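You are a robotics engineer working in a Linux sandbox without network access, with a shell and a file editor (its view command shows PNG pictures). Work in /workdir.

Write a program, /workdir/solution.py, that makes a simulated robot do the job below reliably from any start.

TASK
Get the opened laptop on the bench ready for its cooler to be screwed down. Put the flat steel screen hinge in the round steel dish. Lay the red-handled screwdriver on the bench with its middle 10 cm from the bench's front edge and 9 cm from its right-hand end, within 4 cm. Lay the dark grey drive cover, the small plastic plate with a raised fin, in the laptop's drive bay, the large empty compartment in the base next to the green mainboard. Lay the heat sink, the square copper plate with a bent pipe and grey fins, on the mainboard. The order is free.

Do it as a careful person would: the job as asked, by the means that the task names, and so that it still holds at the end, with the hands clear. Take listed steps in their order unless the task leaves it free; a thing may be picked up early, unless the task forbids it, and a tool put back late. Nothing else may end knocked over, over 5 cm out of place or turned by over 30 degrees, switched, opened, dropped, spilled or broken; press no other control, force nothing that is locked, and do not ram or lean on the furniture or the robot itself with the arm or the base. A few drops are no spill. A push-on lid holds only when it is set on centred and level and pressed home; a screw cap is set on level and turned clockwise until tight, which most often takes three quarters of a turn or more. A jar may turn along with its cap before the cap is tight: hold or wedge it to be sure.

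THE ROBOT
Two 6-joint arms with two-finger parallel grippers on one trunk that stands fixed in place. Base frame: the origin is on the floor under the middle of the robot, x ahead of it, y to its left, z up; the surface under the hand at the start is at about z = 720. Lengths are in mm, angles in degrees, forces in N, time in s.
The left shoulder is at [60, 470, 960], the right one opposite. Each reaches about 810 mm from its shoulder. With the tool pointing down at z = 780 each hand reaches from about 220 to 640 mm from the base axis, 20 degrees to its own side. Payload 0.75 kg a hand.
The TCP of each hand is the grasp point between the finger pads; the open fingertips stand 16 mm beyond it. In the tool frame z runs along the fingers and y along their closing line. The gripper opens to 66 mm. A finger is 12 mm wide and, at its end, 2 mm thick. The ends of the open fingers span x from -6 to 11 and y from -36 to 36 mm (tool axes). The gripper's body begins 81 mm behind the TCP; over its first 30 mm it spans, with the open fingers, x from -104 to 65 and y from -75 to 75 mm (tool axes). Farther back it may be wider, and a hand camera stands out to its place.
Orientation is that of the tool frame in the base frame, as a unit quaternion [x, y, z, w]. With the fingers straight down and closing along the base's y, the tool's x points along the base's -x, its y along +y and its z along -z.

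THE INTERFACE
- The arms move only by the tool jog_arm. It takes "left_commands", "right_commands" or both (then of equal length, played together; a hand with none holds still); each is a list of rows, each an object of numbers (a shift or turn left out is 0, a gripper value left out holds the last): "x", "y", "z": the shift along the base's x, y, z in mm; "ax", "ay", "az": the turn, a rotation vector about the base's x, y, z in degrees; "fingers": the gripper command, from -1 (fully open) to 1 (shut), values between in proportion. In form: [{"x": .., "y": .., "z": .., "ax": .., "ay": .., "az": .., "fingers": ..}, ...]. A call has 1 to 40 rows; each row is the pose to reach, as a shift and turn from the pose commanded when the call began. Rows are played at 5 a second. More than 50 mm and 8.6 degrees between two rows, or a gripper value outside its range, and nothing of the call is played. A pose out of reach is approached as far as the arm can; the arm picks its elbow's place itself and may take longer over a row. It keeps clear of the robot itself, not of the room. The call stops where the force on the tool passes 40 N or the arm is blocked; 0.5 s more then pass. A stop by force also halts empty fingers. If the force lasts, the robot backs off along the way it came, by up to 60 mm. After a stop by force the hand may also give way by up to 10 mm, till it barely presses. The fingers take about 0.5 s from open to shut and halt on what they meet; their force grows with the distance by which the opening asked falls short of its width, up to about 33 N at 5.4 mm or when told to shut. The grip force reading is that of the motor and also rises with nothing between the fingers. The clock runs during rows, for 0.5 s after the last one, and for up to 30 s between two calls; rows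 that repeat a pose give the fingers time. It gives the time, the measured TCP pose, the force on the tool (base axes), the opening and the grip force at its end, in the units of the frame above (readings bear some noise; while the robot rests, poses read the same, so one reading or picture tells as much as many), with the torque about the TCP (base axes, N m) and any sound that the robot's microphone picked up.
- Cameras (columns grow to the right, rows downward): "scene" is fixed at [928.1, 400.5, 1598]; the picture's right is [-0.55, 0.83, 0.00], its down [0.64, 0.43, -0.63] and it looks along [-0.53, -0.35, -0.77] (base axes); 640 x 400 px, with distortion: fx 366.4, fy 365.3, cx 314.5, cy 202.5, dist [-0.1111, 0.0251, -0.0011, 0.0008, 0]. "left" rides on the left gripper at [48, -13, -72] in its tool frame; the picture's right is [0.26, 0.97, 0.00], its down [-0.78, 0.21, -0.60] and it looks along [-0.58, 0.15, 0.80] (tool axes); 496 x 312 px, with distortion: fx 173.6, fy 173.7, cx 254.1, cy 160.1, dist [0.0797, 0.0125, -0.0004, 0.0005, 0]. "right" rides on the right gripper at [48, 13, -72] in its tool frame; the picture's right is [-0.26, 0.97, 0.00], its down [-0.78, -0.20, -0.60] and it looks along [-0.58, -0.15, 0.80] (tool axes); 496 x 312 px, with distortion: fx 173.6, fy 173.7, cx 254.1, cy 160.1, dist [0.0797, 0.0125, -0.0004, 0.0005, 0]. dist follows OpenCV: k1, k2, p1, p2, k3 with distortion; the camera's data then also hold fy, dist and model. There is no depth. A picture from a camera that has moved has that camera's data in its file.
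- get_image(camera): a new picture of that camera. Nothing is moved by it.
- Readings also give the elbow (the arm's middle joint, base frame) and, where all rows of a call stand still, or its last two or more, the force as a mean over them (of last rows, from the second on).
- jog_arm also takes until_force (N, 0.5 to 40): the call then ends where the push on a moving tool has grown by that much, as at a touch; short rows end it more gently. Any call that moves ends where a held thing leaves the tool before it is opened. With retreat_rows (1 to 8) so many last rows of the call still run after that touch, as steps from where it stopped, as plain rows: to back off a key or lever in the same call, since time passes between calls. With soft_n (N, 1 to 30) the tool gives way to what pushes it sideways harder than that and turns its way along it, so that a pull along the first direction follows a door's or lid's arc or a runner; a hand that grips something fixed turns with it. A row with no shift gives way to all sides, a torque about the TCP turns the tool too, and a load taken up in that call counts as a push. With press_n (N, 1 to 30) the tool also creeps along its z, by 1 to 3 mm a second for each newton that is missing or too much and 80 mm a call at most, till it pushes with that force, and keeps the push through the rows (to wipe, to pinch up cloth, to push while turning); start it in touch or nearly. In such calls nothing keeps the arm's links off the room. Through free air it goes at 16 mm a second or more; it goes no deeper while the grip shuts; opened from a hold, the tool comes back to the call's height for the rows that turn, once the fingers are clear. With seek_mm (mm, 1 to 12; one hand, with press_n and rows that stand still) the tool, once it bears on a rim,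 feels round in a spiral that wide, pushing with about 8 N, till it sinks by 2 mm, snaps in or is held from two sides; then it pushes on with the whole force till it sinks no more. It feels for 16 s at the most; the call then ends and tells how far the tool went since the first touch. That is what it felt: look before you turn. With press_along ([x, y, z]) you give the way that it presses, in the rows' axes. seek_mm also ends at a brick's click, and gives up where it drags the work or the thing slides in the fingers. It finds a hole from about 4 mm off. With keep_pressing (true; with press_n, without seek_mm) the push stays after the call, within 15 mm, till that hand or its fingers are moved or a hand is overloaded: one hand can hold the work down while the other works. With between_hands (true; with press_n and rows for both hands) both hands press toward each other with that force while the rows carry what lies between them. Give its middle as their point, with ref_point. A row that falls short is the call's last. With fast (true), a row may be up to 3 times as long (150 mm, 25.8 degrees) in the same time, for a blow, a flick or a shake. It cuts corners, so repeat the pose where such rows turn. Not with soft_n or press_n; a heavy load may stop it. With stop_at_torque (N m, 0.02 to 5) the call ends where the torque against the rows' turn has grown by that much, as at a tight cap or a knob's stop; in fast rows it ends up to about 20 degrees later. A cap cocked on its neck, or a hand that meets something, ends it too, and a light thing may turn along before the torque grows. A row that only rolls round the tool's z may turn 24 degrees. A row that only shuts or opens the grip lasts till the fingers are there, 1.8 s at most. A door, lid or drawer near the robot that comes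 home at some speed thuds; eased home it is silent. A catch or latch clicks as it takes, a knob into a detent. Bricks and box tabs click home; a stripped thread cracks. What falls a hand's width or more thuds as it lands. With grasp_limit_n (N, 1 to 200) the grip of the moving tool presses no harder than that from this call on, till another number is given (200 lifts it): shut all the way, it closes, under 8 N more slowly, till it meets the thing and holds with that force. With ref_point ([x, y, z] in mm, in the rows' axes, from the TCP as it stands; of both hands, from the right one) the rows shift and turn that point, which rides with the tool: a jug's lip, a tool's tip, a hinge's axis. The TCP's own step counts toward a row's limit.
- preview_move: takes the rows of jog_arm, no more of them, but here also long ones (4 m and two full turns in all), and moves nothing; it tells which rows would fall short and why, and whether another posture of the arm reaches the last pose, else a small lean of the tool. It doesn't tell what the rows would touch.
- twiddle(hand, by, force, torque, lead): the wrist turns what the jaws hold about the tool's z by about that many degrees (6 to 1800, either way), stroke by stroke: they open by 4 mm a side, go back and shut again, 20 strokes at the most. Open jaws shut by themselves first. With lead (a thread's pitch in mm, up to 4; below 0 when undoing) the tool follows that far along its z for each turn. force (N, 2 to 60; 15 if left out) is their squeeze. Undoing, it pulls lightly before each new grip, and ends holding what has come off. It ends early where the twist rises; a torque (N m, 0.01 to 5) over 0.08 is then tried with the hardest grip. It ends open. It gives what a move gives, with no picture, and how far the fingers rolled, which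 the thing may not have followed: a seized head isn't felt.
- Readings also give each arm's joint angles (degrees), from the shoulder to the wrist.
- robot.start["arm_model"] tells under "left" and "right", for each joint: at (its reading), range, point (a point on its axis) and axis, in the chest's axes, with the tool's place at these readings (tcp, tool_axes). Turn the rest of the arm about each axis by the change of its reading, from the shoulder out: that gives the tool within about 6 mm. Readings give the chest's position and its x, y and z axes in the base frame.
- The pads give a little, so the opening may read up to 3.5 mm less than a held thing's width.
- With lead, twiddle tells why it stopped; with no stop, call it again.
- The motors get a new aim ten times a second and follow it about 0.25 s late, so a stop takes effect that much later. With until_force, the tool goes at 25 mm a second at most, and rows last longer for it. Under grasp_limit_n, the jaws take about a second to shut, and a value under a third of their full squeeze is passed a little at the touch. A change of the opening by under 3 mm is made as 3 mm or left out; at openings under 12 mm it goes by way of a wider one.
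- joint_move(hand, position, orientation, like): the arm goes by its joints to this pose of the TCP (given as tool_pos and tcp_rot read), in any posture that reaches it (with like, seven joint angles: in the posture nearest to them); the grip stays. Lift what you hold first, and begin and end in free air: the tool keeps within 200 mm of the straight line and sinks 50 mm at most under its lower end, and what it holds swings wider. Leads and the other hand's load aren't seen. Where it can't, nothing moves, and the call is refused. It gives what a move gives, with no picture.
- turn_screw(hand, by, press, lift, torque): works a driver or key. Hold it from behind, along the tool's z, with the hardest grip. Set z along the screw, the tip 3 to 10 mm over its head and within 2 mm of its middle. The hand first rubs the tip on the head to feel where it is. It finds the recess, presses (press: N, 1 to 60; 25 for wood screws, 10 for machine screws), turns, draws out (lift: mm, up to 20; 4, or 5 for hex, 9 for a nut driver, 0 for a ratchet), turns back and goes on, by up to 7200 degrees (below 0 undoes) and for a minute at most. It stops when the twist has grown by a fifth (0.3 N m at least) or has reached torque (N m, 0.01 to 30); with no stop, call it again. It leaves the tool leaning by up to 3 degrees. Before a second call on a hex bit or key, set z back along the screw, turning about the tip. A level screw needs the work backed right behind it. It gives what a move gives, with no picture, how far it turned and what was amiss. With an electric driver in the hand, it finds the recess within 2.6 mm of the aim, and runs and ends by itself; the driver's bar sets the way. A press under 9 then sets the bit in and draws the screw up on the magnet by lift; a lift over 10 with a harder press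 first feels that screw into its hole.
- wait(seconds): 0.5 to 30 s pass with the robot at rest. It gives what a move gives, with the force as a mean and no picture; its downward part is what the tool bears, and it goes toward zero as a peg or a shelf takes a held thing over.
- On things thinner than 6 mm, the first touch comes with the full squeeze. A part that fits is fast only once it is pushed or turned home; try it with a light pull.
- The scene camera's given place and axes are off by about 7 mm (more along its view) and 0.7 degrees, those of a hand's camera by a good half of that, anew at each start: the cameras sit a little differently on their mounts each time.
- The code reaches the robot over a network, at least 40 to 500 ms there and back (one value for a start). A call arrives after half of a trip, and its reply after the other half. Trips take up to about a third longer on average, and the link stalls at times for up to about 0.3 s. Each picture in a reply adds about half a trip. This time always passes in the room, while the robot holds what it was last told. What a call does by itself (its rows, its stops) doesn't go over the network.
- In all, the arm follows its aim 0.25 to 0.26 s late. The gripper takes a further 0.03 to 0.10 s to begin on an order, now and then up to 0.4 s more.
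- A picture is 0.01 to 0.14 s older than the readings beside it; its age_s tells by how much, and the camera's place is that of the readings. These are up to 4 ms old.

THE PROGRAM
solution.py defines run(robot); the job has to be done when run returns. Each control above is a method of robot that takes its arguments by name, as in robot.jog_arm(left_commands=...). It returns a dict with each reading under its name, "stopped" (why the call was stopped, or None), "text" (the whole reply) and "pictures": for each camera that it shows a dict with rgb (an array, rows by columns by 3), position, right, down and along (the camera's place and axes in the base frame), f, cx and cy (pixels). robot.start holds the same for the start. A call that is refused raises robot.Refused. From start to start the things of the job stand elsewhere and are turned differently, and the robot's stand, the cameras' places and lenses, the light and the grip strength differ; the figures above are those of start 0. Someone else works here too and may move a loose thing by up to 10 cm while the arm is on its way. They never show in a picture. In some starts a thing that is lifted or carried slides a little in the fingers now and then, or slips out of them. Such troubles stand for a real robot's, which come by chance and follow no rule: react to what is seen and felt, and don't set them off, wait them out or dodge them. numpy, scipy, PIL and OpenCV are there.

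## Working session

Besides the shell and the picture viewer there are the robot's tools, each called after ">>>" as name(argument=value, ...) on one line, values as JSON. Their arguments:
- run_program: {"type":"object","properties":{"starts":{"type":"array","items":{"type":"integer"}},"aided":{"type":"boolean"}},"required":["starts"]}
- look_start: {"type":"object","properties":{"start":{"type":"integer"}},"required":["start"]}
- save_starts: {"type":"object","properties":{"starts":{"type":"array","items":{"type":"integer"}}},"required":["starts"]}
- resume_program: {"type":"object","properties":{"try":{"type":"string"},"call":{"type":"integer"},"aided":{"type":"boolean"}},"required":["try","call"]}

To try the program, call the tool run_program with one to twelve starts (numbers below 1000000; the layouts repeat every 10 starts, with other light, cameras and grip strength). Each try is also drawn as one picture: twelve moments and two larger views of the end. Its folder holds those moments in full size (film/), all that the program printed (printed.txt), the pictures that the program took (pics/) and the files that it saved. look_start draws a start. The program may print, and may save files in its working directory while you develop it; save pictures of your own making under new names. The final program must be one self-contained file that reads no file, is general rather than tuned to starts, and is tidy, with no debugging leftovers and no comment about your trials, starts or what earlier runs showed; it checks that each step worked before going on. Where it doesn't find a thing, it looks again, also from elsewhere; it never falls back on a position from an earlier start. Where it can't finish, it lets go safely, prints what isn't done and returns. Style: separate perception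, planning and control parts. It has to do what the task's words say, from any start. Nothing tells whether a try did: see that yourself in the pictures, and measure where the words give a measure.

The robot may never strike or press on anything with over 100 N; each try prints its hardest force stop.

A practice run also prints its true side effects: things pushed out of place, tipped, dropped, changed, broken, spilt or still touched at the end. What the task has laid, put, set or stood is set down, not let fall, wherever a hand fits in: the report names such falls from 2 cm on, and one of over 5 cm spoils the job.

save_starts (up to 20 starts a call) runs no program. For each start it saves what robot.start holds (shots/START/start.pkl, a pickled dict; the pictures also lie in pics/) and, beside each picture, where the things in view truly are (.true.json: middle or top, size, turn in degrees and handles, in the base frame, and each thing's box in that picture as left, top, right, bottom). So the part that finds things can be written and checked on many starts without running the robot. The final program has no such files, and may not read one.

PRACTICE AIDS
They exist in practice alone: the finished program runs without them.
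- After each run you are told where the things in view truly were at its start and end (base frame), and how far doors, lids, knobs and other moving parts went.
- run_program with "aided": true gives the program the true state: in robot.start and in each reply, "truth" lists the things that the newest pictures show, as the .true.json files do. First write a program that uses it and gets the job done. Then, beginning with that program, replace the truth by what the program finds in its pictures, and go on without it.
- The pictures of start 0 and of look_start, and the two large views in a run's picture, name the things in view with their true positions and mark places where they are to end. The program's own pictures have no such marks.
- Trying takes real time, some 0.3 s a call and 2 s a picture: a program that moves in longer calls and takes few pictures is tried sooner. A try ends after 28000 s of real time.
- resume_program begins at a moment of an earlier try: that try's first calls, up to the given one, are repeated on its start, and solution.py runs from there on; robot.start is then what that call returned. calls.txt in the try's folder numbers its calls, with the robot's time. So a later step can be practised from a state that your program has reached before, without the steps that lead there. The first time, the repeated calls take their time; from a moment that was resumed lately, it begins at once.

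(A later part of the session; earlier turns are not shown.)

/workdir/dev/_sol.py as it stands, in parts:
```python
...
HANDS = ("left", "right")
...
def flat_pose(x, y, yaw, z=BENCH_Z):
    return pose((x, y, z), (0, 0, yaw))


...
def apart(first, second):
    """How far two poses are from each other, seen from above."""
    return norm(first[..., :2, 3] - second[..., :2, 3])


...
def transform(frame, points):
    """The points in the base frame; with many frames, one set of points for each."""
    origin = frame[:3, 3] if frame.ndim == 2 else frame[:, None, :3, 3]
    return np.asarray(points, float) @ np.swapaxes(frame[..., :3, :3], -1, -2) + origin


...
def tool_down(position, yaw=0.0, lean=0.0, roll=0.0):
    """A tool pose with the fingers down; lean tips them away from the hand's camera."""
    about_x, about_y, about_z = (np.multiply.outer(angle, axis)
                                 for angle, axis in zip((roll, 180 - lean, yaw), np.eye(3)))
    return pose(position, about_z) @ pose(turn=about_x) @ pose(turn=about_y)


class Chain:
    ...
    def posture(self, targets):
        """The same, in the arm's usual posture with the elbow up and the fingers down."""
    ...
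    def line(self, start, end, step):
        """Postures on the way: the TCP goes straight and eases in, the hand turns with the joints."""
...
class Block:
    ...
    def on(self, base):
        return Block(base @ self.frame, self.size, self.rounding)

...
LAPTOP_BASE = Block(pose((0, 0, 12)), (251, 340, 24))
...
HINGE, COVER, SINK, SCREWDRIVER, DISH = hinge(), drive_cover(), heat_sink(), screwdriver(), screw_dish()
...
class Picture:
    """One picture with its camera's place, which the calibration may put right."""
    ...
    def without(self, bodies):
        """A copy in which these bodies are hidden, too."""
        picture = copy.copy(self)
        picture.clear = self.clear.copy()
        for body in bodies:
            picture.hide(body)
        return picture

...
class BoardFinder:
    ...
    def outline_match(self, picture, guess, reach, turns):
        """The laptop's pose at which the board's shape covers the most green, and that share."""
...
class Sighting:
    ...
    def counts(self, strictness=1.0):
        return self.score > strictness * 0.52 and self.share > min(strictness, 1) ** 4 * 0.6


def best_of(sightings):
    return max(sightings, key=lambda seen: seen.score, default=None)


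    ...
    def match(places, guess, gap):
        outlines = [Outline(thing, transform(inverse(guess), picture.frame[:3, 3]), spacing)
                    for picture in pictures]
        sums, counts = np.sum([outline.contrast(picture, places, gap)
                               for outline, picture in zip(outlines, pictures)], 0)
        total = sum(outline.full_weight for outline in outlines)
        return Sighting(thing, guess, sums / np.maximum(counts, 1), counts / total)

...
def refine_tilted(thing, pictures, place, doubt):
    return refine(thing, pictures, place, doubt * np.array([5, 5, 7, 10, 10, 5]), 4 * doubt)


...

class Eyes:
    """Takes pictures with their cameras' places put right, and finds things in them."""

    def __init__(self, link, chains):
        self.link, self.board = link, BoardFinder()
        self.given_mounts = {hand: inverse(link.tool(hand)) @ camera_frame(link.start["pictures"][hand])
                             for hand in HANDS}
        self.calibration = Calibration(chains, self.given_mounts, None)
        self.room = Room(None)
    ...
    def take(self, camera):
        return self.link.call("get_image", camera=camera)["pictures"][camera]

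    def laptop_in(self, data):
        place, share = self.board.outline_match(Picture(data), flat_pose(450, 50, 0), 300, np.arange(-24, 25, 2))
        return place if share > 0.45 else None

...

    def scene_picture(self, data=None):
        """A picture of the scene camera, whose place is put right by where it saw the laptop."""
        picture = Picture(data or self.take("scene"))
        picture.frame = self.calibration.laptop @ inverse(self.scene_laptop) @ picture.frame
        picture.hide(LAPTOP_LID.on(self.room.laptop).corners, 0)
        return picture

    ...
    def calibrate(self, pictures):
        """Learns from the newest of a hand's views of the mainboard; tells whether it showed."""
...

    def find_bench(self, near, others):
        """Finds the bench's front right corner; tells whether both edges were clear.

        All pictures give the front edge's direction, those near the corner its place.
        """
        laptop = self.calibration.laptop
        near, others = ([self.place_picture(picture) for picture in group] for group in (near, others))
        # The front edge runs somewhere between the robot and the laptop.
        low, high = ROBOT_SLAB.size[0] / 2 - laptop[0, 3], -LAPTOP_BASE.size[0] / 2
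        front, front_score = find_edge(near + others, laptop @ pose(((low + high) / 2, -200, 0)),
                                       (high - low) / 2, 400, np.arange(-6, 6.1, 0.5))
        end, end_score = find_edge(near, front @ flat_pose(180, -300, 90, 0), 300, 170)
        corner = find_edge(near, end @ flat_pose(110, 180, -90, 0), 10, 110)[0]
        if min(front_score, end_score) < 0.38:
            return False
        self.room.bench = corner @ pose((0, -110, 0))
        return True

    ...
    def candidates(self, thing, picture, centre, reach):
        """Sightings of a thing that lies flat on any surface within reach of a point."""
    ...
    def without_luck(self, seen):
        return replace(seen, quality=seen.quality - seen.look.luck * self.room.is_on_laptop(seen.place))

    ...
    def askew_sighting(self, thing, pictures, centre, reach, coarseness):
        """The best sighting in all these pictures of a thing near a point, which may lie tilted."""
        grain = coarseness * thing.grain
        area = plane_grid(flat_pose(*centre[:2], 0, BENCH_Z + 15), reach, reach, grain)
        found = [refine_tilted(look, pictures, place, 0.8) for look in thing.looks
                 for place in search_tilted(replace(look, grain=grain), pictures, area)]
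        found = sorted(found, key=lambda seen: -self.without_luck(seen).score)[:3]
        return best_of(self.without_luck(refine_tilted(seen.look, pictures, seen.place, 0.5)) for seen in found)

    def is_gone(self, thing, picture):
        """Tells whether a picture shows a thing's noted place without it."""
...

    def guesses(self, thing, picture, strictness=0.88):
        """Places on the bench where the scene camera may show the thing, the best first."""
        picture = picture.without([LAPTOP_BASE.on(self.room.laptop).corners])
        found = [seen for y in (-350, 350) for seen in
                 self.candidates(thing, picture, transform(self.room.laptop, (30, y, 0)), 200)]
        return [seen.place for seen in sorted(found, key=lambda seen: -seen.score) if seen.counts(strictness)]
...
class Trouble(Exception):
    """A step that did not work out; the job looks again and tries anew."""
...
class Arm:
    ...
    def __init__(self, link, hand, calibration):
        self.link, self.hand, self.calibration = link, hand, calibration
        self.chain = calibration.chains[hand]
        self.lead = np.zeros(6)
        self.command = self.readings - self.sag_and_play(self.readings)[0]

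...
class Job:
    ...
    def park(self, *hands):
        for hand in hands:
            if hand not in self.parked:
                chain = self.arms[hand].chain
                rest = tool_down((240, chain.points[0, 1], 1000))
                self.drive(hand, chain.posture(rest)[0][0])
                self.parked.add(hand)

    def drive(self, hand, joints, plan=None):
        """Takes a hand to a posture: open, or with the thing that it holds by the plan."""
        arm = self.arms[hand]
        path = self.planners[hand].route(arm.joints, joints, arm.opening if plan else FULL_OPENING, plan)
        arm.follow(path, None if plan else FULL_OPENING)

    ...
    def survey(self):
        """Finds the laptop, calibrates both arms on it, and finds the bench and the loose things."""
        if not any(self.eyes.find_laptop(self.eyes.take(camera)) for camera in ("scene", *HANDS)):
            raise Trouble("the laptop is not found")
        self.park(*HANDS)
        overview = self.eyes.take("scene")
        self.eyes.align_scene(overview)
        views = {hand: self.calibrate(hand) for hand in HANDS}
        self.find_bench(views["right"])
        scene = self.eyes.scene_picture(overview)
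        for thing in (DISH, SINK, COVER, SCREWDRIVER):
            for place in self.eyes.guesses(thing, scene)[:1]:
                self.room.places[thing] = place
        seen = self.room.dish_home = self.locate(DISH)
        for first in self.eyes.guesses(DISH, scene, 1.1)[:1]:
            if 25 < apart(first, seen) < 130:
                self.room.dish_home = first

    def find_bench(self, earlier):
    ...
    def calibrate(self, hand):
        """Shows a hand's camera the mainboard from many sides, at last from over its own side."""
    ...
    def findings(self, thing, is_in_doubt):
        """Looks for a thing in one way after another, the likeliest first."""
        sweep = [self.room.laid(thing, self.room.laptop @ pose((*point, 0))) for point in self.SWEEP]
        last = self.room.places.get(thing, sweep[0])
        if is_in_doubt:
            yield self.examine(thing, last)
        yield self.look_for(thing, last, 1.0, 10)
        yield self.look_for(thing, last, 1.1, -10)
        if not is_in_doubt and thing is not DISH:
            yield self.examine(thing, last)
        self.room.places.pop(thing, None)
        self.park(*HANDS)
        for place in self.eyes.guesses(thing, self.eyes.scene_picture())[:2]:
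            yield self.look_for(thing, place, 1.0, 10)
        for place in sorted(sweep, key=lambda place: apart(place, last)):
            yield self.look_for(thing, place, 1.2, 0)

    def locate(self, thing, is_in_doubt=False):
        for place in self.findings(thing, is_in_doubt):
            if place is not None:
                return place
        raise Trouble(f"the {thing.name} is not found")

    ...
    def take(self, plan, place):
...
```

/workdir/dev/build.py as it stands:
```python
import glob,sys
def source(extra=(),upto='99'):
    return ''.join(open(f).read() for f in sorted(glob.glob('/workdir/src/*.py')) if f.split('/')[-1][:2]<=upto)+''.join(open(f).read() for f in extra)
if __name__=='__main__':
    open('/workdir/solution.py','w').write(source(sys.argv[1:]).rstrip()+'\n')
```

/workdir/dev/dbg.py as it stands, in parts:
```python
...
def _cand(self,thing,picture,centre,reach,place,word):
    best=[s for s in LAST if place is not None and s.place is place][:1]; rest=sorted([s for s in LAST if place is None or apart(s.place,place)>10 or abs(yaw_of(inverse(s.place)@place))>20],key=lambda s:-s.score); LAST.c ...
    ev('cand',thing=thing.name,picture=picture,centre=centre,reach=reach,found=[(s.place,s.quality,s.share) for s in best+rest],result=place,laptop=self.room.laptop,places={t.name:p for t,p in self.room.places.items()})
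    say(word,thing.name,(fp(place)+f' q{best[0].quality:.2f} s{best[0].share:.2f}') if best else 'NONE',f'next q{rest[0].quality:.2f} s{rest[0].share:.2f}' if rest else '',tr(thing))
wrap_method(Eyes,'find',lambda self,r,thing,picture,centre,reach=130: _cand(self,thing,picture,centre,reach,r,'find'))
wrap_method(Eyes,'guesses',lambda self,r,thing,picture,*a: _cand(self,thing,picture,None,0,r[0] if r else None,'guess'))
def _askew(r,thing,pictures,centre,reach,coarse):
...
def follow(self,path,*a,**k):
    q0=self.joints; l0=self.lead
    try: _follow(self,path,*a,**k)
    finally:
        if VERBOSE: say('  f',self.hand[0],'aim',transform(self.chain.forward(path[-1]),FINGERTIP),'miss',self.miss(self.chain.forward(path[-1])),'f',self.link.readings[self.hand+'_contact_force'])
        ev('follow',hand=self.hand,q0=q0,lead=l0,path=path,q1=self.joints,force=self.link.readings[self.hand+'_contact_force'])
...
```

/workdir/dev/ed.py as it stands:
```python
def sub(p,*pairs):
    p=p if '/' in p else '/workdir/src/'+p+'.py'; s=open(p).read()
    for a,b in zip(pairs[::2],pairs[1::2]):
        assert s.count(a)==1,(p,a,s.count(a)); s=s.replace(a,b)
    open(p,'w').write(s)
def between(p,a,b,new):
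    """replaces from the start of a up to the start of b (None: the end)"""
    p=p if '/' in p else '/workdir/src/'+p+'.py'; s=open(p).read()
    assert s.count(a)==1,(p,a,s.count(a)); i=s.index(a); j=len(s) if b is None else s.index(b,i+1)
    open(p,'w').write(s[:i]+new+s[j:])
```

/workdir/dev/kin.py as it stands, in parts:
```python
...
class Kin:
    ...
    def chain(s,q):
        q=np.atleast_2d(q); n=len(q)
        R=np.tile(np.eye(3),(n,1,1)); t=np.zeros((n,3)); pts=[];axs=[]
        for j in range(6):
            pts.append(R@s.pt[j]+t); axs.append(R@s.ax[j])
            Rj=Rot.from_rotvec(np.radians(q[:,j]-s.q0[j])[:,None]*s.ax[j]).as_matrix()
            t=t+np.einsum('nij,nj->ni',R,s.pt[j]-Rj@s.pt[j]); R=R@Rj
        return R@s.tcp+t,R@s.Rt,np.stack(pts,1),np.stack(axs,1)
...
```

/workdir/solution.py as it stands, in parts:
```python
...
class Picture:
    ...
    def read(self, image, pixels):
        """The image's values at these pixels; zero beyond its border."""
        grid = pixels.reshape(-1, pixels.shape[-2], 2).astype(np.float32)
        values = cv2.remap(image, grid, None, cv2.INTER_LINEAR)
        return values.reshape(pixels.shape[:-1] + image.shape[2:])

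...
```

```bash
cd /workdir/dev; cat > e1.py <<'E'
from ed import *
between('35_eyes','    def laptop_in(self, data):','    def scene_picture(self','''    def laptop_in(self, shots):
        """The laptop's rough pose by the shot that shows its board best, or None."""
        matches = [self.board.outline_match(Picture(shot), WORKSPACE, 300, np.arange(-24, 25, 2))
                   for shot in shots]
        place, share = max(matches, key=lambda match: match[1])
        return place if share > 0.45 else None

    def find_laptop(self, camera):
        """Finds the laptop roughly with a camera; tells whether it did."""
        self.room.laptop = self.calibration.laptop = self.laptop_in([self.take(camera)])
        return self.room.laptop is not None

    def align_scene(self, shots):
        """Notes where the scene camera sees the laptop."""
        seen = self.laptop_in(shots)
        self.scene_laptop = self.room.laptop if seen is None else seen

''')
between('35_eyes','    def guesses(self',None,'''    def guesses(self, thing, pictures, strictness=0.88):
        """Places on the bench where the scene camera may show the thing, the best first."""
        base = LAPTOP_BASE.on(self.room.laptop).corners
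        sides = transform(self.room.laptop, [(30, -350, 0), (30, 350, 0)])
        found = [seen for picture in pictures for side in sides
                 for seen in self.candidates(thing, picture.without([base]), side, 200)]
        return [seen.place for seen in ranked(found) if seen.counts(strictness)]


''')
sub('35_eyes','''    def scene_picture(self, data=None):''','''    def scene_picture(self, shot=None):''','Picture(data or self.take("scene"))','Picture(shot or self.take("scene"))',
'''        found = sorted(found, key=lambda seen: -self.without_luck(seen).score)[:3]
        return best_of(self.without_luck(refine_tilted(seen.look, pictures, seen.place, 0.5)) for seen in found)
''','''        return best_of(self.without_luck(refine_tilted(seen.look, pictures, seen.place, 0.5))
                       for seen in ranked(map(self.without_luck, found))[:3])
''',
'class Eyes:','WORKSPACE = flat_pose(450, 50, 0)  # the middle of what both hands reach\n\n\nclass Eyes:')
sub('32_outline','''def best_of(sightings):''','''def ranked(sightings):
    return sorted(sightings, key=lambda seen: -seen.score)


def best_of(sightings):''')
between('70_job','        if not any(self.eyes.find_laptop','    def find_bench(self','''        self.find_laptop()
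        self.park(*HANDS)
        # What an arm hides at the start shows once it is parked, and the other way round.
        shots = [self.link.start["pictures"]["scene"], self.eyes.take("scene")]
        self.eyes.align_scene(shots)
        views = {hand: self.calibrate(hand) for hand in HANDS}
        self.find_bench(views["right"])
        scenes = [self.eyes.scene_picture(shot) for shot in shots]
        for thing in (DISH, SINK, COVER, SCREWDRIVER):
            for place in self.eyes.guesses(thing, scenes)[:1]:
                self.room.places[thing] = place
        seen = self.room.dish_home = self.locate(DISH)
        for first in self.eyes.guesses(DISH, scenes, 1.15)[:1]:
            if 25 < apart(first, seen) < 130:
                self.room.dish_home = first

    def find_laptop(self):
        """Looks with each camera, and once more with the arms drawn back."""
        for _ in range(2):
            if any(self.eyes.find_laptop(camera) for camera in ("scene", *HANDS)):
                return
            for arm in self.arms.values():
                arm.follow(arm.chain.line(arm.joints, arm.rest, 35))
        raise Trouble("the laptop is not found")

''')
sub('70_job','''                chain = self.arms[hand].chain
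                rest = tool_down((240, chain.points[0, 1], 1000))
                self.drive(hand, chain.posture(rest)[0][0])
''','''                self.drive(hand, self.arms[hand].rest)
''','self.eyes.guesses(thing, self.eyes.scene_picture())','self.eyes.guesses(thing, [self.eyes.scene_picture()])')
sub('60_arm','''        self.lead = np.zeros(6)
        self.command = self.readings -''','''        self.rest = self.chain.posture(tool_down((240, self.chain.points[0, 1], 1000)))[0][0]
        self.lead = np.zeros(6)
        self.command = self.readings -''')
sub('/workdir/dev/dbg.py',"lambda self,r,thing,picture,*a: _cand(self,thing,picture,None,0","lambda self,r,thing,picture,*a: _cand(self,thing,picture[-1],None,0")
E
python3 e1.py; cd ..; awk 'length>100 {print FILENAME":"FNR": "$0}' src/*.py | sed 's/^src\///' | cut -c1-150
```

```text
10_geometry.py:131:             rates = np.concatenate([np.cross(axes, tools[:, None, :3, 3] - points), lever * axes], 2)
10_geometry.py:146:         seeds[:, 5] += np.degrees(np.arctan2(turn[:, 1, 0], turn[:, 0, 0])) * np.sign(self.axes[5, 2])
10_geometry.py:151:         """Postures on the way: the TCP goes straight and eases in, the hand turns with the joints."""
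10_geometry.py:153:         count = max(int(1.25 * max(norm(last - first) / step, np.abs(end - start).max() / 7)) + 1, 4)
10_geometry.py:183:     xs, ys = (np.arange(-int(half / step), int(half / step) + 1) * step for half in (half_x, half_y))
10_geometry.py:216:         beyond = np.abs(transform(inverse(self.frame), points)[..., :2]) - np.divide(self.size[:2], 2)
10_geometry.py:223:         return np.hypot(np.maximum(flat, 0), np.maximum(up, 0)) + np.minimum(np.maximum(flat, up), 0)
20_shapes.py:38: BENCH_FIXTURES = (Block(pose((381, 16, 90)), (40, 40, 180)), Block(pose((383, 881, 90)), (40, 40, 180)),
21_things.py:19: PLASTIC = NEUTRAL._replace(darker=1.3, bluer=0.9, lightest=0.2, darkest=3.5, least_blue=-0.5, most_blue=1.8)
21_things.py:115:     grips = tuple(Grip((x, -28.3, 11), 0, 8.5, cost=cost) for x, cost in ((-3, 0), (-33, 6), (22, 6)))
21_things.py:152: HINGE, COVER, SINK, SCREWDRIVER, DISH = hinge(), drive_cover(), heat_sink(), screwdriver(), screw_dish()
21_things.py:168:     (2.5, 2, 11, 5.5, 1), (1.5, 5, 0, 9, 1), (1, 9, -14, 13, 1), (0, 14, -32, 19, 1), (-2, 22, -55, 27, 1),
21_things.py:169:     (-1, 20, -87, 33, 0), (-14, 55, -90, 23, 0), (12, 55, -90, 23, 0), (50, 13, -80, 21, 0), (-60, 0, -115, 32, 0),
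22_room.py:30:         return possible & (LAPTOP_BASE.on(self.laptop).beside(points) > 50) if thing is DISH else possible
22_room.py:42:         blocks = {thing: thing.block.on(place) for thing, place in self.places.items() if thing is not without}
30_picture.py:34:         redness, darkness = 6 * (red - green) / (red + green + 30), 2.5 * (np.percentile(light, 80) - light)
32_outline.py:30:         self.points, self.normals, self.tints, self.depth, weights = np.hsplit(np.vstack(rows), [3, 6, -2, -1])
32_outline.py:31:         self.thing, self.spacing, self.weights, self.distance = thing, spacing, weights[:, 0], norm(eye)
32_outline.py:54:         return hull[edge] + share[:, None] * edges[edge], normals[edge] / norm(normals[edge])[:, None]
32_outline.py:136:         shape = np.linalg.cholesky(0.8 * (best - mean).T @ (best - mean) / 14 + 0.15 * shape @ shape.T)
32_outline.py:141:         sighting.quality -= np.mean([unevenness(picture, transform(guess, thing.face)) for picture in pictures])
32_outline.py:146:     return refine(thing, [picture], place, (thing.grain, thing.grain, 0, 0, 0, 0 if thing.is_round else 4))
32_outline.py:180:         return np.where(inner_seen & outer_seen, tint_contrast(inner, outer, tint), UNSEEN).astype(np.float32)
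32_outline.py:195:                 *(values.tolist() for values in (offsets, heights, outline.tints, directions, outline.weights))):
32_outline.py:222:     """The likeliest poses, by all these views, of a thing that lies anyhow about the area's height."""
32_outline.py:223:     tilts = [(0, 0), *(tilt for angle in range(22, thing.steepest, 22) for tilt in circle(angle, angle // 4 + 1))]
32_outline.py:224:     turns = pose(turn=at_height(tilts, 0))[:, None] @ pose(turn=np.outer(np.arange(0, 360, 12), (0, 0, 1)))
32_outline.py:229:     views = [(maps[promising], picture.frame[:3, 3] - area[0, 0]) for maps, picture in zip(views, pictures)]
33_calib.py:34:         view.tints = np.percentile([picture.tints for picture in pictures], 25, axis=0).astype(np.float32)
33_calib.py:35:         fingers = Thing("fingers", [Part(finger, DARK) for finger in both_fingers(FINGER, FULL_OPENING)])
35_eyes.py:13:         self.given_mounts = {hand: inverse(link.tool(hand)) @ camera_frame(link.start["pictures"][hand])
35_eyes.py:67:         """A picture in the tool's frame that tells what the hand's camera sees past open fingers."""
35_eyes.py:101:         near, others = ([self.place_picture(picture) for picture in group] for group in (near, others))
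35_eyes.py:124:             return self.room.may_lie(thing, points) & (picture.sharpness(points) * thing.grain > 0.75)
35_eyes.py:131:             area = plane_grid(flat_pose(*(low + high) / 2, 0, BENCH_Z + height), *(high - low) / 2 + 5, thing.grain)
35_eyes.py:139:         return replace(seen, quality=seen.quality - seen.look.luck * self.room.is_on_laptop(seen.place))
35_eyes.py:149:         """Notes and returns the place of a thing near a point, or None; its noted place is favoured."""
35_eyes.py:153:             found += [seen for seen in self.candidates(thing, picture, centre, reach) if seen.counts()]
35_eyes.py:171:         return seen.share > 0.35 and not (seen.quality > 0.42 and apart(seen.place, self.room.places[thing]) < 10)
50_plan.py:58:         middles = HAND_BALLS[:, :3] + HAND_BALLS[:, 4:] * np.multiply.outer(opening, (0, 0.5, 0))[..., None, :]
50_plan.py:59:         return (self.room.distances(transform(tools, middles), thing, hollow) - HAND_BALLS[:, 3]).min(-1)
50_plan.py:62:         """Joint angles for these poses, and a cost for strain and for less clearance than wanted."""
50_plan.py:84:         screened = np.min([block.distance(sight).min(1) for block in self.room.fixed_blocks()], 0) < 5
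50_plan.py:85:         costs += 40 * self.hidden(tools, points) + 40 * screened + 0.3 * np.hypot(leans - lean, rolls)
50_plan.py:86:         costs += 0.05 * np.abs(joints - start).max(1) if yaw is None else 0.3 * np.abs(wrap(yaws - yaw))
50_plan.py:94:         joints, costs = self.postures(tools, self.clearances(tools, openings, thing, hollow=True), 25)
50_plan.py:95:         tips = transform(tools, FINGERTIP + np.multiply.outer(openings, [(0, -0.5, 0), (0, 0.5, 0)]))
50_plan.py:117:             plans.append(Plan(thing, self.hand, grips[best], openings[best], reaches[best], holds[best],
50_plan.py:126:         return min(self.clearances(tools, opening, plan.thing).min(), self.room.distances(load, plan.thing).min())
50_plan.py:136:             if np.maximum(self.chain.limits[:, 0] + 2 - fine, fine + 2 - self.chain.limits[:, 1]).max() > 0:
50_plan.py:147:         """Lists of postures from the start to the end: higher, nearer the robot, out from the lid."""
50_plan.py:151:         for rise, limit, side in ((0, np.inf, 0), (25, np.inf, 0), (0, front, 0), (25, front - 50, 0),
50_plan.py:156:             stations[:, 1, 3] = middle + np.sign(y - middle) * np.maximum(np.abs(y - middle), side * (x > front))
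51_tasks.py:22:         return [(self.room.places[DISH] @ flat_pose(0, 0, yaw, DISH_FLOOR), 0) for yaw in range(0, 360, 30)]
51_tasks.py:47:         return [(self.room.laptop @ flat_pose(-18, -112, yaw, BOARD_Z) @ pose(-plate), abs(yaw - 48))
51_tasks.py:54:         return min(cv2.pointPolygonTest(board, tuple(point[:2]), True) for point in (plate, fins)) > 5
51_tasks.py:78:         places = spot @ np.array([pose(shift, (0, 0, yaw)) for shift in shifts_within(8, 14, 18, 22, 26)
51_tasks.py:83:         costs = (apart(places, spot) / 7) ** 2 + 2 * (12 - clearance).clip(0) + 2 * (15 - inside_edges).clip(0)
51_tasks.py:86:         chosen = [turn + 24 * shift for turn in range(24) for shift in np.argsort(costs[turn::24])[:2]]
60_arm.py:33:     """Moves one hand to true poses; each joint's command leads by its sag and its friction's play."""
60_arm.py:90:             [np.linspace(a, b, int(size) + 2)[1:] for a, b, size in zip(commands, commands[1:], sizes)]))
60_arm.py:91:         changes = np.hstack([targets[:, :3, 3] - tools[0, :3, 3], turn_of(targets @ inverse(tools[0]))])
60_arm.py:116:             # A joint that has come some way has taken up its play; the others show it by their miss.
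70_job.py:13:     CORNER_VIEWS = (((-150, -450), 260, -50, -10), ((-130, -470), 230, 50, -10), ((-170, -400), 280, 0, -10),
70_job.py:14:                     ((-40, -520), 330, 20, -10), ((-170, -380), 260, -90, -10), ((0, -420), 250, 90, -10))
70_job.py:30:                       HingeIntoDish(self.room, dish_at_home), SinkOntoBoard(self.room), CoverIntoBay(self.room)]
70_job.py:45:         path = self.planners[hand].route(arm.joints, joints, arm.opening if plan else FULL_OPENING, plan)
70_job.py:73:         """Finds the laptop, calibrates both arms on it, and finds the bench and the loose things."""
70_job.py:146:             seen = pictures and self.eyes.askew_sighting(thing, pictures, place[:3, 3], reach, scale)
70_job.py:150:         is_flat = norm(transform(place, thing.corners) - transform(seen.place, thing.corners)).max() < 6
70_job.py:156:         sweep = [self.room.laid(thing, self.room.laptop @ pose((*point, 0))) for point in self.SWEEP]
70_job.py:235:         """Lifts the held thing and lays it at its goal, unless that is a dish that has been moved."""
70_job.py:309:                 if task.preparation and not self.do(task.preparation) and DISH not in self.room.places:
```

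```bash
cd /workdir/dev; python3 build.py dbg.py; python3 -c "import ast;ast.parse(open('/workdir/solution.py').read())"; cp -r ../src ../src_v27
```

```text
(no output)
```

>>> run_program(starts=[150,151,152,153,154,155,156,157,158,159], aided=true)

```text
start 150: the program ran to its end; ended at 346 s after 180 calls; force stops 0; side effects: none; picture: runs/029_start150/film.png
truly, at the start (base frame, mm): steel screen hinge middle [365.0, -55.0, 739.0], turned -90.0 degrees; screw dish middle [385.0, -327.0, 741.0], turned 144.0 degrees; red screwdriver middle [584.0, -197.0, 729.0], turned -157.0 degrees; repair bench top [638.0, 384.0, 720.0], turned -90.0 degrees; grey drive cover middle [571.0, 440.0, 733.0], turned -121.0 degrees; laptop drive bay top [433.0, 168.0, 723.0], turned -90.0 degrees; copper heat sink middle [409.0, 367.0, 725.0], turned -66.0 degrees; green mainboard middle [424.0, 18.0, 734.0], turned -90.0 degrees; silver fan rotor middle [532.0, 13.0, 743.0], turned to 0.0 degrees (shut 0.0, open 360.0); silver blower fan middle [538.0, 13.0, 742.0], turned -76.0 degrees; opened laptop middle [451.0, 70.0, 731.0], turned -90.0 degrees; laptop screen lid middle [641.0, 70.0, 835.0], turned to 124.0 degrees (shut 0.0, open 124.0); white ribbon cable middle [632.0, -381.0, 721.0], its own corners [[598.0, -367.0, 720.0], [659.0, -405.0, 720.0], [666.0, -395.0, 720.0], [605.0, -357.0, 720.0]], 100% lying open
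truly, at the end (base frame, mm): steel screen hinge middle [399.0, -298.0, 737.0], turned -149.0 degrees; screw dish middle [398.0, -295.0, 741.0], turned 143.0 degrees; red screwdriver middle [368.0, -365.0, 728.0], turned -29.0 degrees; repair bench top [638.0, 384.0, 720.0], turned -90.0 degrees; grey drive cover middle [440.0, 163.0, 735.0], turned -90.0 degrees; laptop drive bay top [433.0, 168.0, 723.0], turned -90.0 degrees; copper heat sink middle [430.0, 0.0, 742.0], turned 48.0 degrees; green mainboard middle [424.0, 16.0, 734.0], turned -90.0 degrees
truly, parts that move: silver fan rotor turns from 0 (shut) to 360 (open) degrees: 0 at the start, 0 to 0 on the way, 0 at the end; laptop screen lid turns from 0 (shut) to 124 (open) degrees: 124 at the start, 124 to 124.3 on the way, 124.3 at the end; mainboard start button slides from 0 (shut) to 1 (open) mm: -0 at the start, -0 to -0 on the way, -0 at the end; grey fan rotor turns from 0 (shut) to 360 (open) degrees: 0 at the start, 0 to 0 on the way, 0 at the end
All four things are at their places.
calls 181 pics 49 cpu 58

start 151: the program ran to its end; ended at 468 s after 252 calls; force stops 0; side effects: none; picture: runs/029_start151/film.png
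truly, at the start (base frame, mm): steel screen hinge middle [365.0, -55.0, 739.0], turned -90.0 degrees; screw dish middle [383.0, -329.0, 741.0], turned -164.0 degrees; red screwdriver middle [558.0, -172.0, 729.0], turned -38.0 degrees; repair bench top [638.0, 383.0, 720.0], turned -90.0 degrees; grey drive cover middle [567.0, 423.0, 733.0], turned -107.0 degrees; laptop drive bay top [433.0, 168.0, 723.0], turned -90.0 degrees; copper heat sink middle [407.0, 355.0, 725.0], turned 102.0 degrees; green mainboard middle [424.0, 18.0, 734.0], turned -90.0 degrees; opened laptop middle [451.0, 70.0, 731.0], turned -90.0 degrees; silver fan rotor middle [532.0, 13.0, 743.0], turned to 0.0 degrees (shut 0.0, open 360.0); laptop screen lid middle [641.0, 69.0, 835.0], turned to 124.0 degrees (shut 0.0, open 124.0); silver blower fan middle [538.0, 13.0, 742.0], turned -76.0 degrees
truly, at the end (base frame, mm): steel screen hinge middle [395.0, -294.0, 737.0], turned -120.0 degrees; screw dish middle [393.0, -293.0, 741.0], turned -168.0 degrees; red screwdriver middle [369.0, -359.0, 728.0], turned -15.0 degrees; grey drive cover middle [439.0, 163.0, 735.0], turned -90.0 degrees; laptop drive bay top [433.0, 168.0, 723.0], turned -90.0 degrees; copper heat sink middle [428.0, 2.0, 742.0], turned 47.0 degrees; green mainboard middle [424.0, 18.0, 734.0], turned -90.0 degrees
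truly, parts that move: silver fan rotor turns from 0 (shut) to 360 (open) degrees: 0 at the start, 0 to 0 on the way, 0 at the end; laptop screen lid turns from 0 (shut) to 124 (open) degrees: 124 at the start, 124 to 124.4 on the way, 124.4 at the end; mainboard start button slides from 0 (shut) to 1 (open) mm: -0 at the start, -0 to -0 on the way, -0 at the end
All four things are at their places.
calls 253 pics 68 cpu 81

start 152: the program ran to its end; ended at 338 s after 172 calls; force stops 0; side effects: none; picture: runs/029_start152/film.png
truly, at the start (base frame, mm): steel screen hinge middle [315.0, -55.0, 739.0], turned -90.0 degrees; screw dish middle [290.0, -262.0, 741.0], turned 14.0 degrees; red screwdriver middle [585.0, -194.0, 729.0], turned -67.0 degrees; repair bench top [588.0, 383.0, 720.0], turned -90.0 degrees; grey drive cover middle [475.0, 379.0, 733.0], turned 175.0 degrees; laptop drive bay top [383.0, 168.0, 723.0], turned -90.0 degrees; copper heat sink middle [319.0, 482.0, 725.0], turned 45.0 degrees; green mainboard middle [374.0, 18.0, 734.0], turned -90.0 degrees; silver fan rotor middle [482.0, 13.0, 743.0], turned to 0.0 degrees (shut 0.0, open 360.0); silver blower fan middle [488.0, 13.0, 742.0], turned -76.0 degrees; laptop screen lid middle [591.0, 69.0, 835.0], turned to 124.0 degrees (shut 0.0, open 124.0); opened laptop middle [401.0, 70.0, 731.0], turned -90.0 degrees; white ribbon cable middle [582.0, -381.0, 721.0], its own corners [[548.0, -367.0, 720.0], [609.0, -405.0, 720.0], [616.0, -395.0, 720.0], [555.0, -357.0, 720.0]], 100% lying open; small steel bracket middle [676.0, -321.0, 721.0], turned -60.0 degrees
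truly, at the end (base frame, mm): steel screen hinge middle [289.0, -264.0, 737.0], turned -120.0 degrees; screw dish middle [290.0, -262.0, 741.0], turned 14.0 degrees; red screwdriver middle [330.0, -362.0, 728.0], turned -2.0 degrees; grey drive cover middle [382.0, 173.0, 735.0], turned 89.0 degrees; laptop drive bay top [383.0, 168.0, 723.0], turned -90.0 degrees; copper heat sink middle [374.0, 7.0, 742.0], turned 46.0 degrees; green mainboard middle [374.0, 18.0, 734.0], turned -90.0 degrees; white ribbon cable middle [582.0, -381.0, 721.0], its own corners [[548.0, -367.0, 720.0], [609.0, -405.0, 720.0], [616.0, -395.0, 720.0], [555.0, -357.0, 720.0]], 100% lying open
truly, parts that move: silver fan rotor turns from 0 (shut) to 360 (open) degrees: 0 at the start, 0 to 0 on the way, 0 at the end; laptop screen lid turns from 0 (shut) to 124 (open) degrees: 124 at the start, 124 to 124 on the way, 124 at the end; mainboard start button slides from 0 (shut) to 1 (open) mm: -0 at the start, -0 to -0 on the way, -0 at the end; grey fan rotor turns from 0 (shut) to 360 (open) degrees: 0 at the start, 0 to 0 on the way, 0 at the end
All four things are at their places.
calls 173 pics 57 cpu 73

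start 153: the program ran to its end; ended at 624 s after 259 calls; force stops 0; side effects: none; picture: runs/029_start153/film.png
truly, at the start (base frame, mm): steel screen hinge middle [415.0, -55.0, 739.0], turned -90.0 degrees; screw dish middle [464.0, -213.0, 741.0], turned -158.0 degrees; red screwdriver middle [646.0, -194.0, 729.0], turned -173.0 degrees; repair bench top [688.0, 383.0, 720.0], turned -90.0 degrees; grey drive cover middle [609.0, 319.0, 733.0], turned 52.0 degrees; laptop drive bay top [483.0, 168.0, 723.0], turned -90.0 degrees; copper heat sink middle [438.0, 363.0, 725.0], turned -87.0 degrees; green mainboard middle [474.0, 18.0, 734.0], turned -90.0 degrees; opened laptop middle [501.0, 70.0, 731.0], turned -90.0 degrees; laptop screen lid middle [691.0, 69.0, 835.0], turned to 124.0 degrees (shut 0.0, open 124.0); silver fan rotor middle [582.0, 13.0, 743.0], turned to 0.0 degrees (shut 0.0, open 360.0); silver blower fan middle [588.0, 13.0, 742.0], turned -76.0 degrees
truly, at the end (base frame, mm): steel screen hinge middle [465.0, -211.0, 737.0], turned -91.0 degrees; screw dish middle [464.0, -213.0, 741.0], turned -158.0 degrees; red screwdriver middle [428.0, -340.0, 728.0], turned 163.0 degrees; repair bench top [688.0, 383.0, 720.0], turned -90.0 degrees; grey drive cover middle [481.0, 169.0, 735.0], turned 89.0 degrees; laptop drive bay top [483.0, 168.0, 723.0], turned -90.0 degrees; copper heat sink middle [489.0, 0.0, 743.0], turned 54.0 degrees; green mainboard middle [474.0, 18.0, 734.0], turned -90.0 degrees
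truly, parts that move: laptop screen lid turns from 0 (shut) to 124 (open) degrees: 124 at the start, 124 to 124.6 on the way, 124.6 at the end; silver fan rotor turns from 0 (shut) to 360 (open) degrees: 0 at the start, 0 to 0 on the way, 0 at the end; mainboard start button slides from 0 (shut) to 1 (open) mm: -0 at the start, -0 to -0 on the way, -0 at the end; grey fan rotor turns from 0 (shut) to 360 (open) degrees: 0 at the start, 0 to 0 on the way, 0 at the end; drive test button slides from 0 (shut) to 2 (open) mm: -0 at the start, -0 to -0 on the way, -0 at the end
hinge: the fingers missed the hinge
hinge: the hinge is not found
hinge: the fingers missed the hinge
All four things are at their places.
calls 260 pics 83 cpu 173

start 154: the program ran to its end; ended at 321 s after 149 calls; force stops 0; side effects: none; picture: runs/029_start154/film.png
truly, at the start (base frame, mm): steel screen hinge middle [365.0, -55.0, 739.0], turned -90.0 degrees; screw dish middle [381.0, -199.0, 741.0], turned -94.0 degrees; red screwdriver middle [577.0, -259.0, 729.0], turned 95.0 degrees; repair bench top [638.0, 384.0, 720.0], turned -90.0 degrees; grey drive cover middle [559.0, 309.0, 733.0], turned -88.0 degrees; laptop drive bay top [433.0, 168.0, 723.0], turned -90.0 degrees; copper heat sink middle [383.0, 446.0, 725.0], turned 2.0 degrees; green mainboard middle [424.0, 18.0, 734.0], turned -90.0 degrees; silver fan rotor middle [532.0, 13.0, 743.0], turned to 0.0 degrees (shut 0.0, open 360.0); silver blower fan middle [538.0, 13.0, 742.0], turned -76.0 degrees; opened laptop middle [451.0, 70.0, 731.0], turned -90.0 degrees; laptop screen lid middle [641.0, 70.0, 835.0], turned to 124.0 degrees (shut 0.0, open 124.0)
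truly, at the end (base frame, mm): steel screen hinge middle [382.0, -200.0, 737.0], turned -120.0 degrees; screw dish middle [381.0, -199.0, 741.0], turned -94.0 degrees; red screwdriver middle [370.0, -350.0, 728.0], turned 149.0 degrees; repair bench top [638.0, 384.0, 720.0], turned -90.0 degrees; grey drive cover middle [441.0, 165.0, 735.0], turned -90.0 degrees; laptop drive bay top [433.0, 168.0, 723.0], turned -90.0 degrees; copper heat sink middle [427.0, 4.0, 742.0], turned 48.0 degrees; green mainboard middle [424.0, 18.0, 734.0], turned -90.0 degrees
truly, parts that move: silver fan rotor turns from 0 (shut) to 360 (open) degrees: 0 at the start, 0 to 0 on the way, 0 at the end; laptop screen lid turns from 0 (shut) to 124 (open) degrees: 124 at the start, 124 to 124.2 on the way, 124.2 at the end; mainboard start button slides from 0 (shut) to 1 (open) mm: -0 at the start, -0 to -0 on the way, -0 at the end; grey fan rotor turns from 0 (shut) to 360 (open) degrees: 0 at the start, 0 to 0 on the way, 0 at the end
All four things are at their places.
calls 150 pics 45 cpu 57

start 155: the program ran to its end; ended at 408 s after 184 calls; force stops 0; side effects: none; picture: runs/029_start155/film.png
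truly, at the start (base frame, mm): steel screen hinge middle [415.0, -5.0, 739.0], turned -90.0 degrees; screw dish middle [395.0, -149.0, 741.0], turned 9.0 degrees; red screwdriver middle [612.0, -137.0, 729.0], turned -108.0 degrees; repair bench top [688.0, 434.0, 720.0], turned -90.0 degrees; grey drive cover middle [569.0, 501.0, 733.0], turned -176.0 degrees; laptop drive bay top [483.0, 218.0, 723.0], turned -90.0 degrees; copper heat sink middle [434.0, 377.0, 725.0], turned 1.0 degrees; green mainboard middle [474.0, 68.0, 734.0], turned -90.0 degrees; opened laptop middle [501.0, 120.0, 731.0], turned -90.0 degrees; laptop screen lid middle [691.0, 120.0, 835.0], turned to 124.0 degrees (shut 0.0, open 124.0); silver fan rotor middle [582.0, 63.0, 743.0], turned to 0.0 degrees (shut 0.0, open 360.0); silver blower fan middle [588.0, 63.0, 742.0], turned -76.0 degrees
truly, at the end (base frame, mm): steel screen hinge middle [394.0, -150.0, 737.0], turned -121.0 degrees; screw dish middle [395.0, -149.0, 741.0], turned 9.0 degrees; red screwdriver middle [422.0, -296.0, 728.0], turned -45.0 degrees; grey drive cover middle [475.0, 222.0, 735.0], turned 90.0 degrees; laptop drive bay top [483.0, 218.0, 723.0], turned -90.0 degrees; copper heat sink middle [478.0, 53.0, 742.0], turned 48.0 degrees; green mainboard middle [474.0, 68.0, 734.0], turned -90.0 degrees
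truly, parts that move: laptop screen lid turns from 0 (shut) to 124 (open) degrees: 124 at the start, 124 to 124.2 on the way, 124.2 at the end; silver fan rotor turns from 0 (shut) to 360 (open) degrees: 0 at the start, 0 to 0 on the way, 0 at the end; mainboard start button slides from 0 (shut) to 1 (open) mm: -0 at the start, -0 to -0 on the way, -0 at the end; grey fan rotor turns from 0 (shut) to 360 (open) degrees: 0 at the start, 0 to 0 on the way, 0 at the end
screwdriver: the right hand stopped in row 5 (right hand): the held thing left the tool; the commanded pose is now the measured one
All four things are at their places.
calls 185 pics 53 cpu 72

start 156: the program ran to its end; ended at 336 s after 153 calls; force stops 0; side effects: none; picture: runs/029_start156/film.png
truly, at the start (base frame, mm): steel screen hinge middle [415.0, -5.0, 739.0], turned -90.0 degrees; screw dish middle [379.0, -138.0, 741.0], turned 1.0 degrees; red screwdriver middle [625.0, -137.0, 729.0], turned -131.0 degrees; repair bench top [688.0, 433.0, 720.0], turned -90.0 degrees; grey drive cover middle [595.0, 478.0, 733.0], turned 111.0 degrees; laptop drive bay top [483.0, 218.0, 723.0], turned -90.0 degrees; copper heat sink middle [389.0, 477.0, 725.0], turned -77.0 degrees; green mainboard middle [474.0, 68.0, 734.0], turned -90.0 degrees; opened laptop middle [501.0, 120.0, 731.0], turned -90.0 degrees; laptop screen lid middle [691.0, 119.0, 835.0], turned to 124.0 degrees (shut 0.0, open 124.0); silver fan rotor middle [582.0, 63.0, 743.0], turned to 0.0 degrees (shut 0.0, open 360.0); silver blower fan middle [588.0, 63.0, 742.0], turned -76.0 degrees; white antenna wire middle [744.0, 304.0, 721.0]
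truly, at the end (base frame, mm): steel screen hinge middle [379.0, -140.0, 737.0], turned -120.0 degrees; screw dish middle [379.0, -138.0, 741.0], turned 1.0 degrees; red screwdriver middle [422.0, -295.0, 728.0], turned -89.0 degrees; grey drive cover middle [474.0, 223.0, 735.0], turned 90.0 degrees; laptop drive bay top [483.0, 218.0, 723.0], turned -90.0 degrees; copper heat sink middle [480.0, 53.0, 742.0], turned 49.0 degrees; green mainboard middle [474.0, 68.0, 734.0], turned -90.0 degrees
truly, parts that move: laptop screen lid turns from 0 (shut) to 124 (open) degrees: 124 at the start, 124 to 124.4 on the way, 124.4 at the end; silver fan rotor turns from 0 (shut) to 360 (open) degrees: 0 at the start, 0 to 0 on the way, 0 at the end; mainboard start button slides from 0 (shut) to 1 (open) mm: -0 at the start, -0 to -0 on the way, -0 at the end; grey fan rotor turns from 0 (shut) to 360 (open) degrees: 0 at the start, 0 to 0 on the way, 0 at the end
All four things are at their places.
calls 154 pics 45 cpu 57

start 157: the program ran to its end; ended at 481 s after 237 calls; force stops 0; side effects: none; picture: runs/029_start157/film.png
truly, at the start (base frame, mm): steel screen hinge middle [415.0, -55.0, 739.0], turned -90.0 degrees; screw dish middle [451.0, -325.0, 741.0], turned 168.0 degrees; red screwdriver middle [620.0, -251.0, 729.0], turned 64.0 degrees; repair bench top [688.0, 384.0, 720.0], turned -90.0 degrees; grey drive cover middle [616.0, 388.0, 733.0], turned -137.0 degrees; laptop drive bay top [483.0, 168.0, 723.0], turned -90.0 degrees; copper heat sink middle [400.0, 407.0, 725.0], turned -62.0 degrees; green mainboard middle [474.0, 18.0, 734.0], turned -90.0 degrees; silver fan rotor middle [582.0, 13.0, 743.0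], turned to 0.0 degrees (shut 0.0, open 360.0); silver blower fan middle [588.0, 13.0, 742.0], turned -76.0 degrees; opened laptop middle [501.0, 70.0, 731.0], turned -90.0 degrees; laptop screen lid middle [691.0, 70.0, 835.0], turned to 124.0 degrees (shut 0.0, open 124.0)
truly, at the end (base frame, mm): steel screen hinge middle [466.0, -294.0, 737.0], turned -149.0 degrees; screw dish middle [464.0, -295.0, 741.0], turned 170.0 degrees; red screwdriver middle [415.0, -360.0, 728.0], turned 165.0 degrees; grey drive cover middle [493.0, 165.0, 735.0], turned -90.0 degrees; laptop drive bay top [483.0, 168.0, 723.0], turned -90.0 degrees; copper heat sink middle [479.0, 2.0, 742.0], turned 48.0 degrees; green mainboard middle [474.0, 18.0, 734.0], turned -90.0 degrees
truly, parts that move: silver fan rotor turns from 0 (shut) to 360 (open) degrees: 0 at the start, 0 to 0 on the way, 0 at the end; laptop screen lid turns from 0 (shut) to 124 (open) degrees: 124 at the start, 124 to 124.1 on the way, 124.1 at the end; mainboard start button slides from 0 (shut) to 1 (open) mm: -0 at the start, -0 to -0 on the way, -0 at the end; grey fan rotor turns from 0 (shut) to 360 (open) degrees: 0 at the start, 0 to 0 on the way, 0 at the end
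All four things are at their places.
calls 238 pics 75 cpu 90

start 158: the program ran to its end; ended at 442 s after 200 calls; force stops 0; side effects: none; picture: runs/029_start158/film.png
truly, at the start (base frame, mm): steel screen hinge middle [365.0, -5.0, 739.0], turned -90.0 degrees; screw dish middle [377.0, -192.0, 741.0], turned -93.0 degrees; red screwdriver middle [538.0, -124.0, 729.0], turned -38.0 degrees; repair bench top [638.0, 434.0, 720.0], turned -90.0 degrees; grey drive cover middle [469.0, 505.0, 733.0], turned -148.0 degrees; laptop drive bay top [433.0, 218.0, 723.0], turned -90.0 degrees; copper heat sink middle [416.0, 371.0, 725.0], turned -90.0 degrees; green mainboard middle [424.0, 68.0, 734.0], turned -90.0 degrees; silver fan rotor middle [532.0, 63.0, 743.0], turned to 0.0 degrees (shut 0.0, open 360.0); silver blower fan middle [538.0, 63.0, 742.0], turned -76.0 degrees; opened laptop middle [451.0, 120.0, 731.0], turned -90.0 degrees; laptop screen lid middle [641.0, 120.0, 835.0], turned to 124.0 degrees (shut 0.0, open 124.0)
truly, at the end (base frame, mm): steel screen hinge middle [379.0, -195.0, 737.0], turned -150.0 degrees; screw dish middle [377.0, -192.0, 741.0], turned -93.0 degrees; red screwdriver middle [376.0, -298.0, 728.0], turned -15.0 degrees; grey drive cover middle [438.0, 215.0, 735.0], turned -91.0 degrees; laptop drive bay top [433.0, 218.0, 723.0], turned -90.0 degrees; copper heat sink middle [426.0, 54.0, 742.0], turned 48.0 degrees; green mainboard middle [424.0, 68.0, 734.0], turned -90.0 degrees
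truly, parts that move: silver fan rotor turns from 0 (shut) to 360 (open) degrees: 0 at the start, 0 to 0 on the way, 0 at the end; laptop screen lid turns from 0 (shut) to 124 (open) degrees: 124 at the start, 124 to 124.2 on the way, 124.2 at the end; mainboard start button slides from 0 (shut) to 1 (open) mm: -0 at the start, -0 to -0 on the way, -0 at the end; grey fan rotor turns from 0 (shut) to 360 (open) degrees: 0 at the start, 0 to 0 on the way, 0 at the end
heat sink: the left hand stopped in row 5 (left hand): the held thing left the tool; the commanded pose is now the measured one
heat sink: the left hand stopped in row 5 (left hand): the held thing left the tool; the commanded pose is now the measured one
All four things are at their places.
calls 201 pics 59 cpu 76

start 159: the program ran to its end; ended at 330 s after 152 calls; force stops 0; side effects: none; picture: runs/029_start159/film.png
truly, at the start (base frame, mm): steel screen hinge middle [365.0, 45.0, 739.0], turned -90.0 degrees; screw dish middle [356.0, -136.0, 741.0], turned -56.0 degrees; red screwdriver middle [591.0, -138.0, 729.0], turned 167.0 degrees; repair bench top [638.0, 484.0, 720.0], turned -90.0 degrees; grey drive cover middle [548.0, 425.0, 733.0], turned -7.0 degrees; laptop drive bay top [433.0, 268.0, 723.0], turned -90.0 degrees; copper heat sink middle [402.0, 551.0, 725.0], turned -86.0 degrees; green mainboard middle [424.0, 118.0, 734.0], turned -90.0 degrees; opened laptop middle [451.0, 170.0, 731.0], turned -90.0 degrees; laptop screen lid middle [641.0, 170.0, 835.0], turned to 124.0 degrees (shut 0.0, open 124.0); silver fan rotor middle [532.0, 113.0, 743.0], turned to 0.0 degrees (shut 0.0, open 360.0); silver blower fan middle [538.0, 113.0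, 742.0], turned -76.0 degrees; white antenna wire middle [694.0, 354.0, 721.0]
truly, at the end (base frame, mm): steel screen hinge middle [357.0, -133.0, 737.0], turned -120.0 degrees; screw dish middle [356.0, -136.0, 741.0], turned -56.0 degrees; red screwdriver middle [376.0, -244.0, 728.0], turned -15.0 degrees; grey drive cover middle [438.0, 265.0, 735.0], turned -91.0 degrees; laptop drive bay top [433.0, 268.0, 723.0], turned -90.0 degrees; copper heat sink middle [423.0, 102.0, 742.0], turned 47.0 degrees; green mainboard middle [424.0, 118.0, 734.0], turned -90.0 degrees
truly, parts that move: laptop screen lid turns from 0 (shut) to 124 (open) degrees: 124 at the start, 124 to 124 on the way, 124 at the end; silver fan rotor turns from 0 (shut) to 360 (open) degrees: 0 at the start, 0 to 0 on the way, 0 at the end; mainboard start button slides from 0 (shut) to 1 (open) mm: -0 at the start, -0 to -0 on the way, -0 at the end; grey fan rotor turns from 0 (shut) to 360 (open) degrees: 0 at the start, 0 to 0 on the way, 0 at the end
All four things are at their places.
calls 153 pics 45 cpu 58
```

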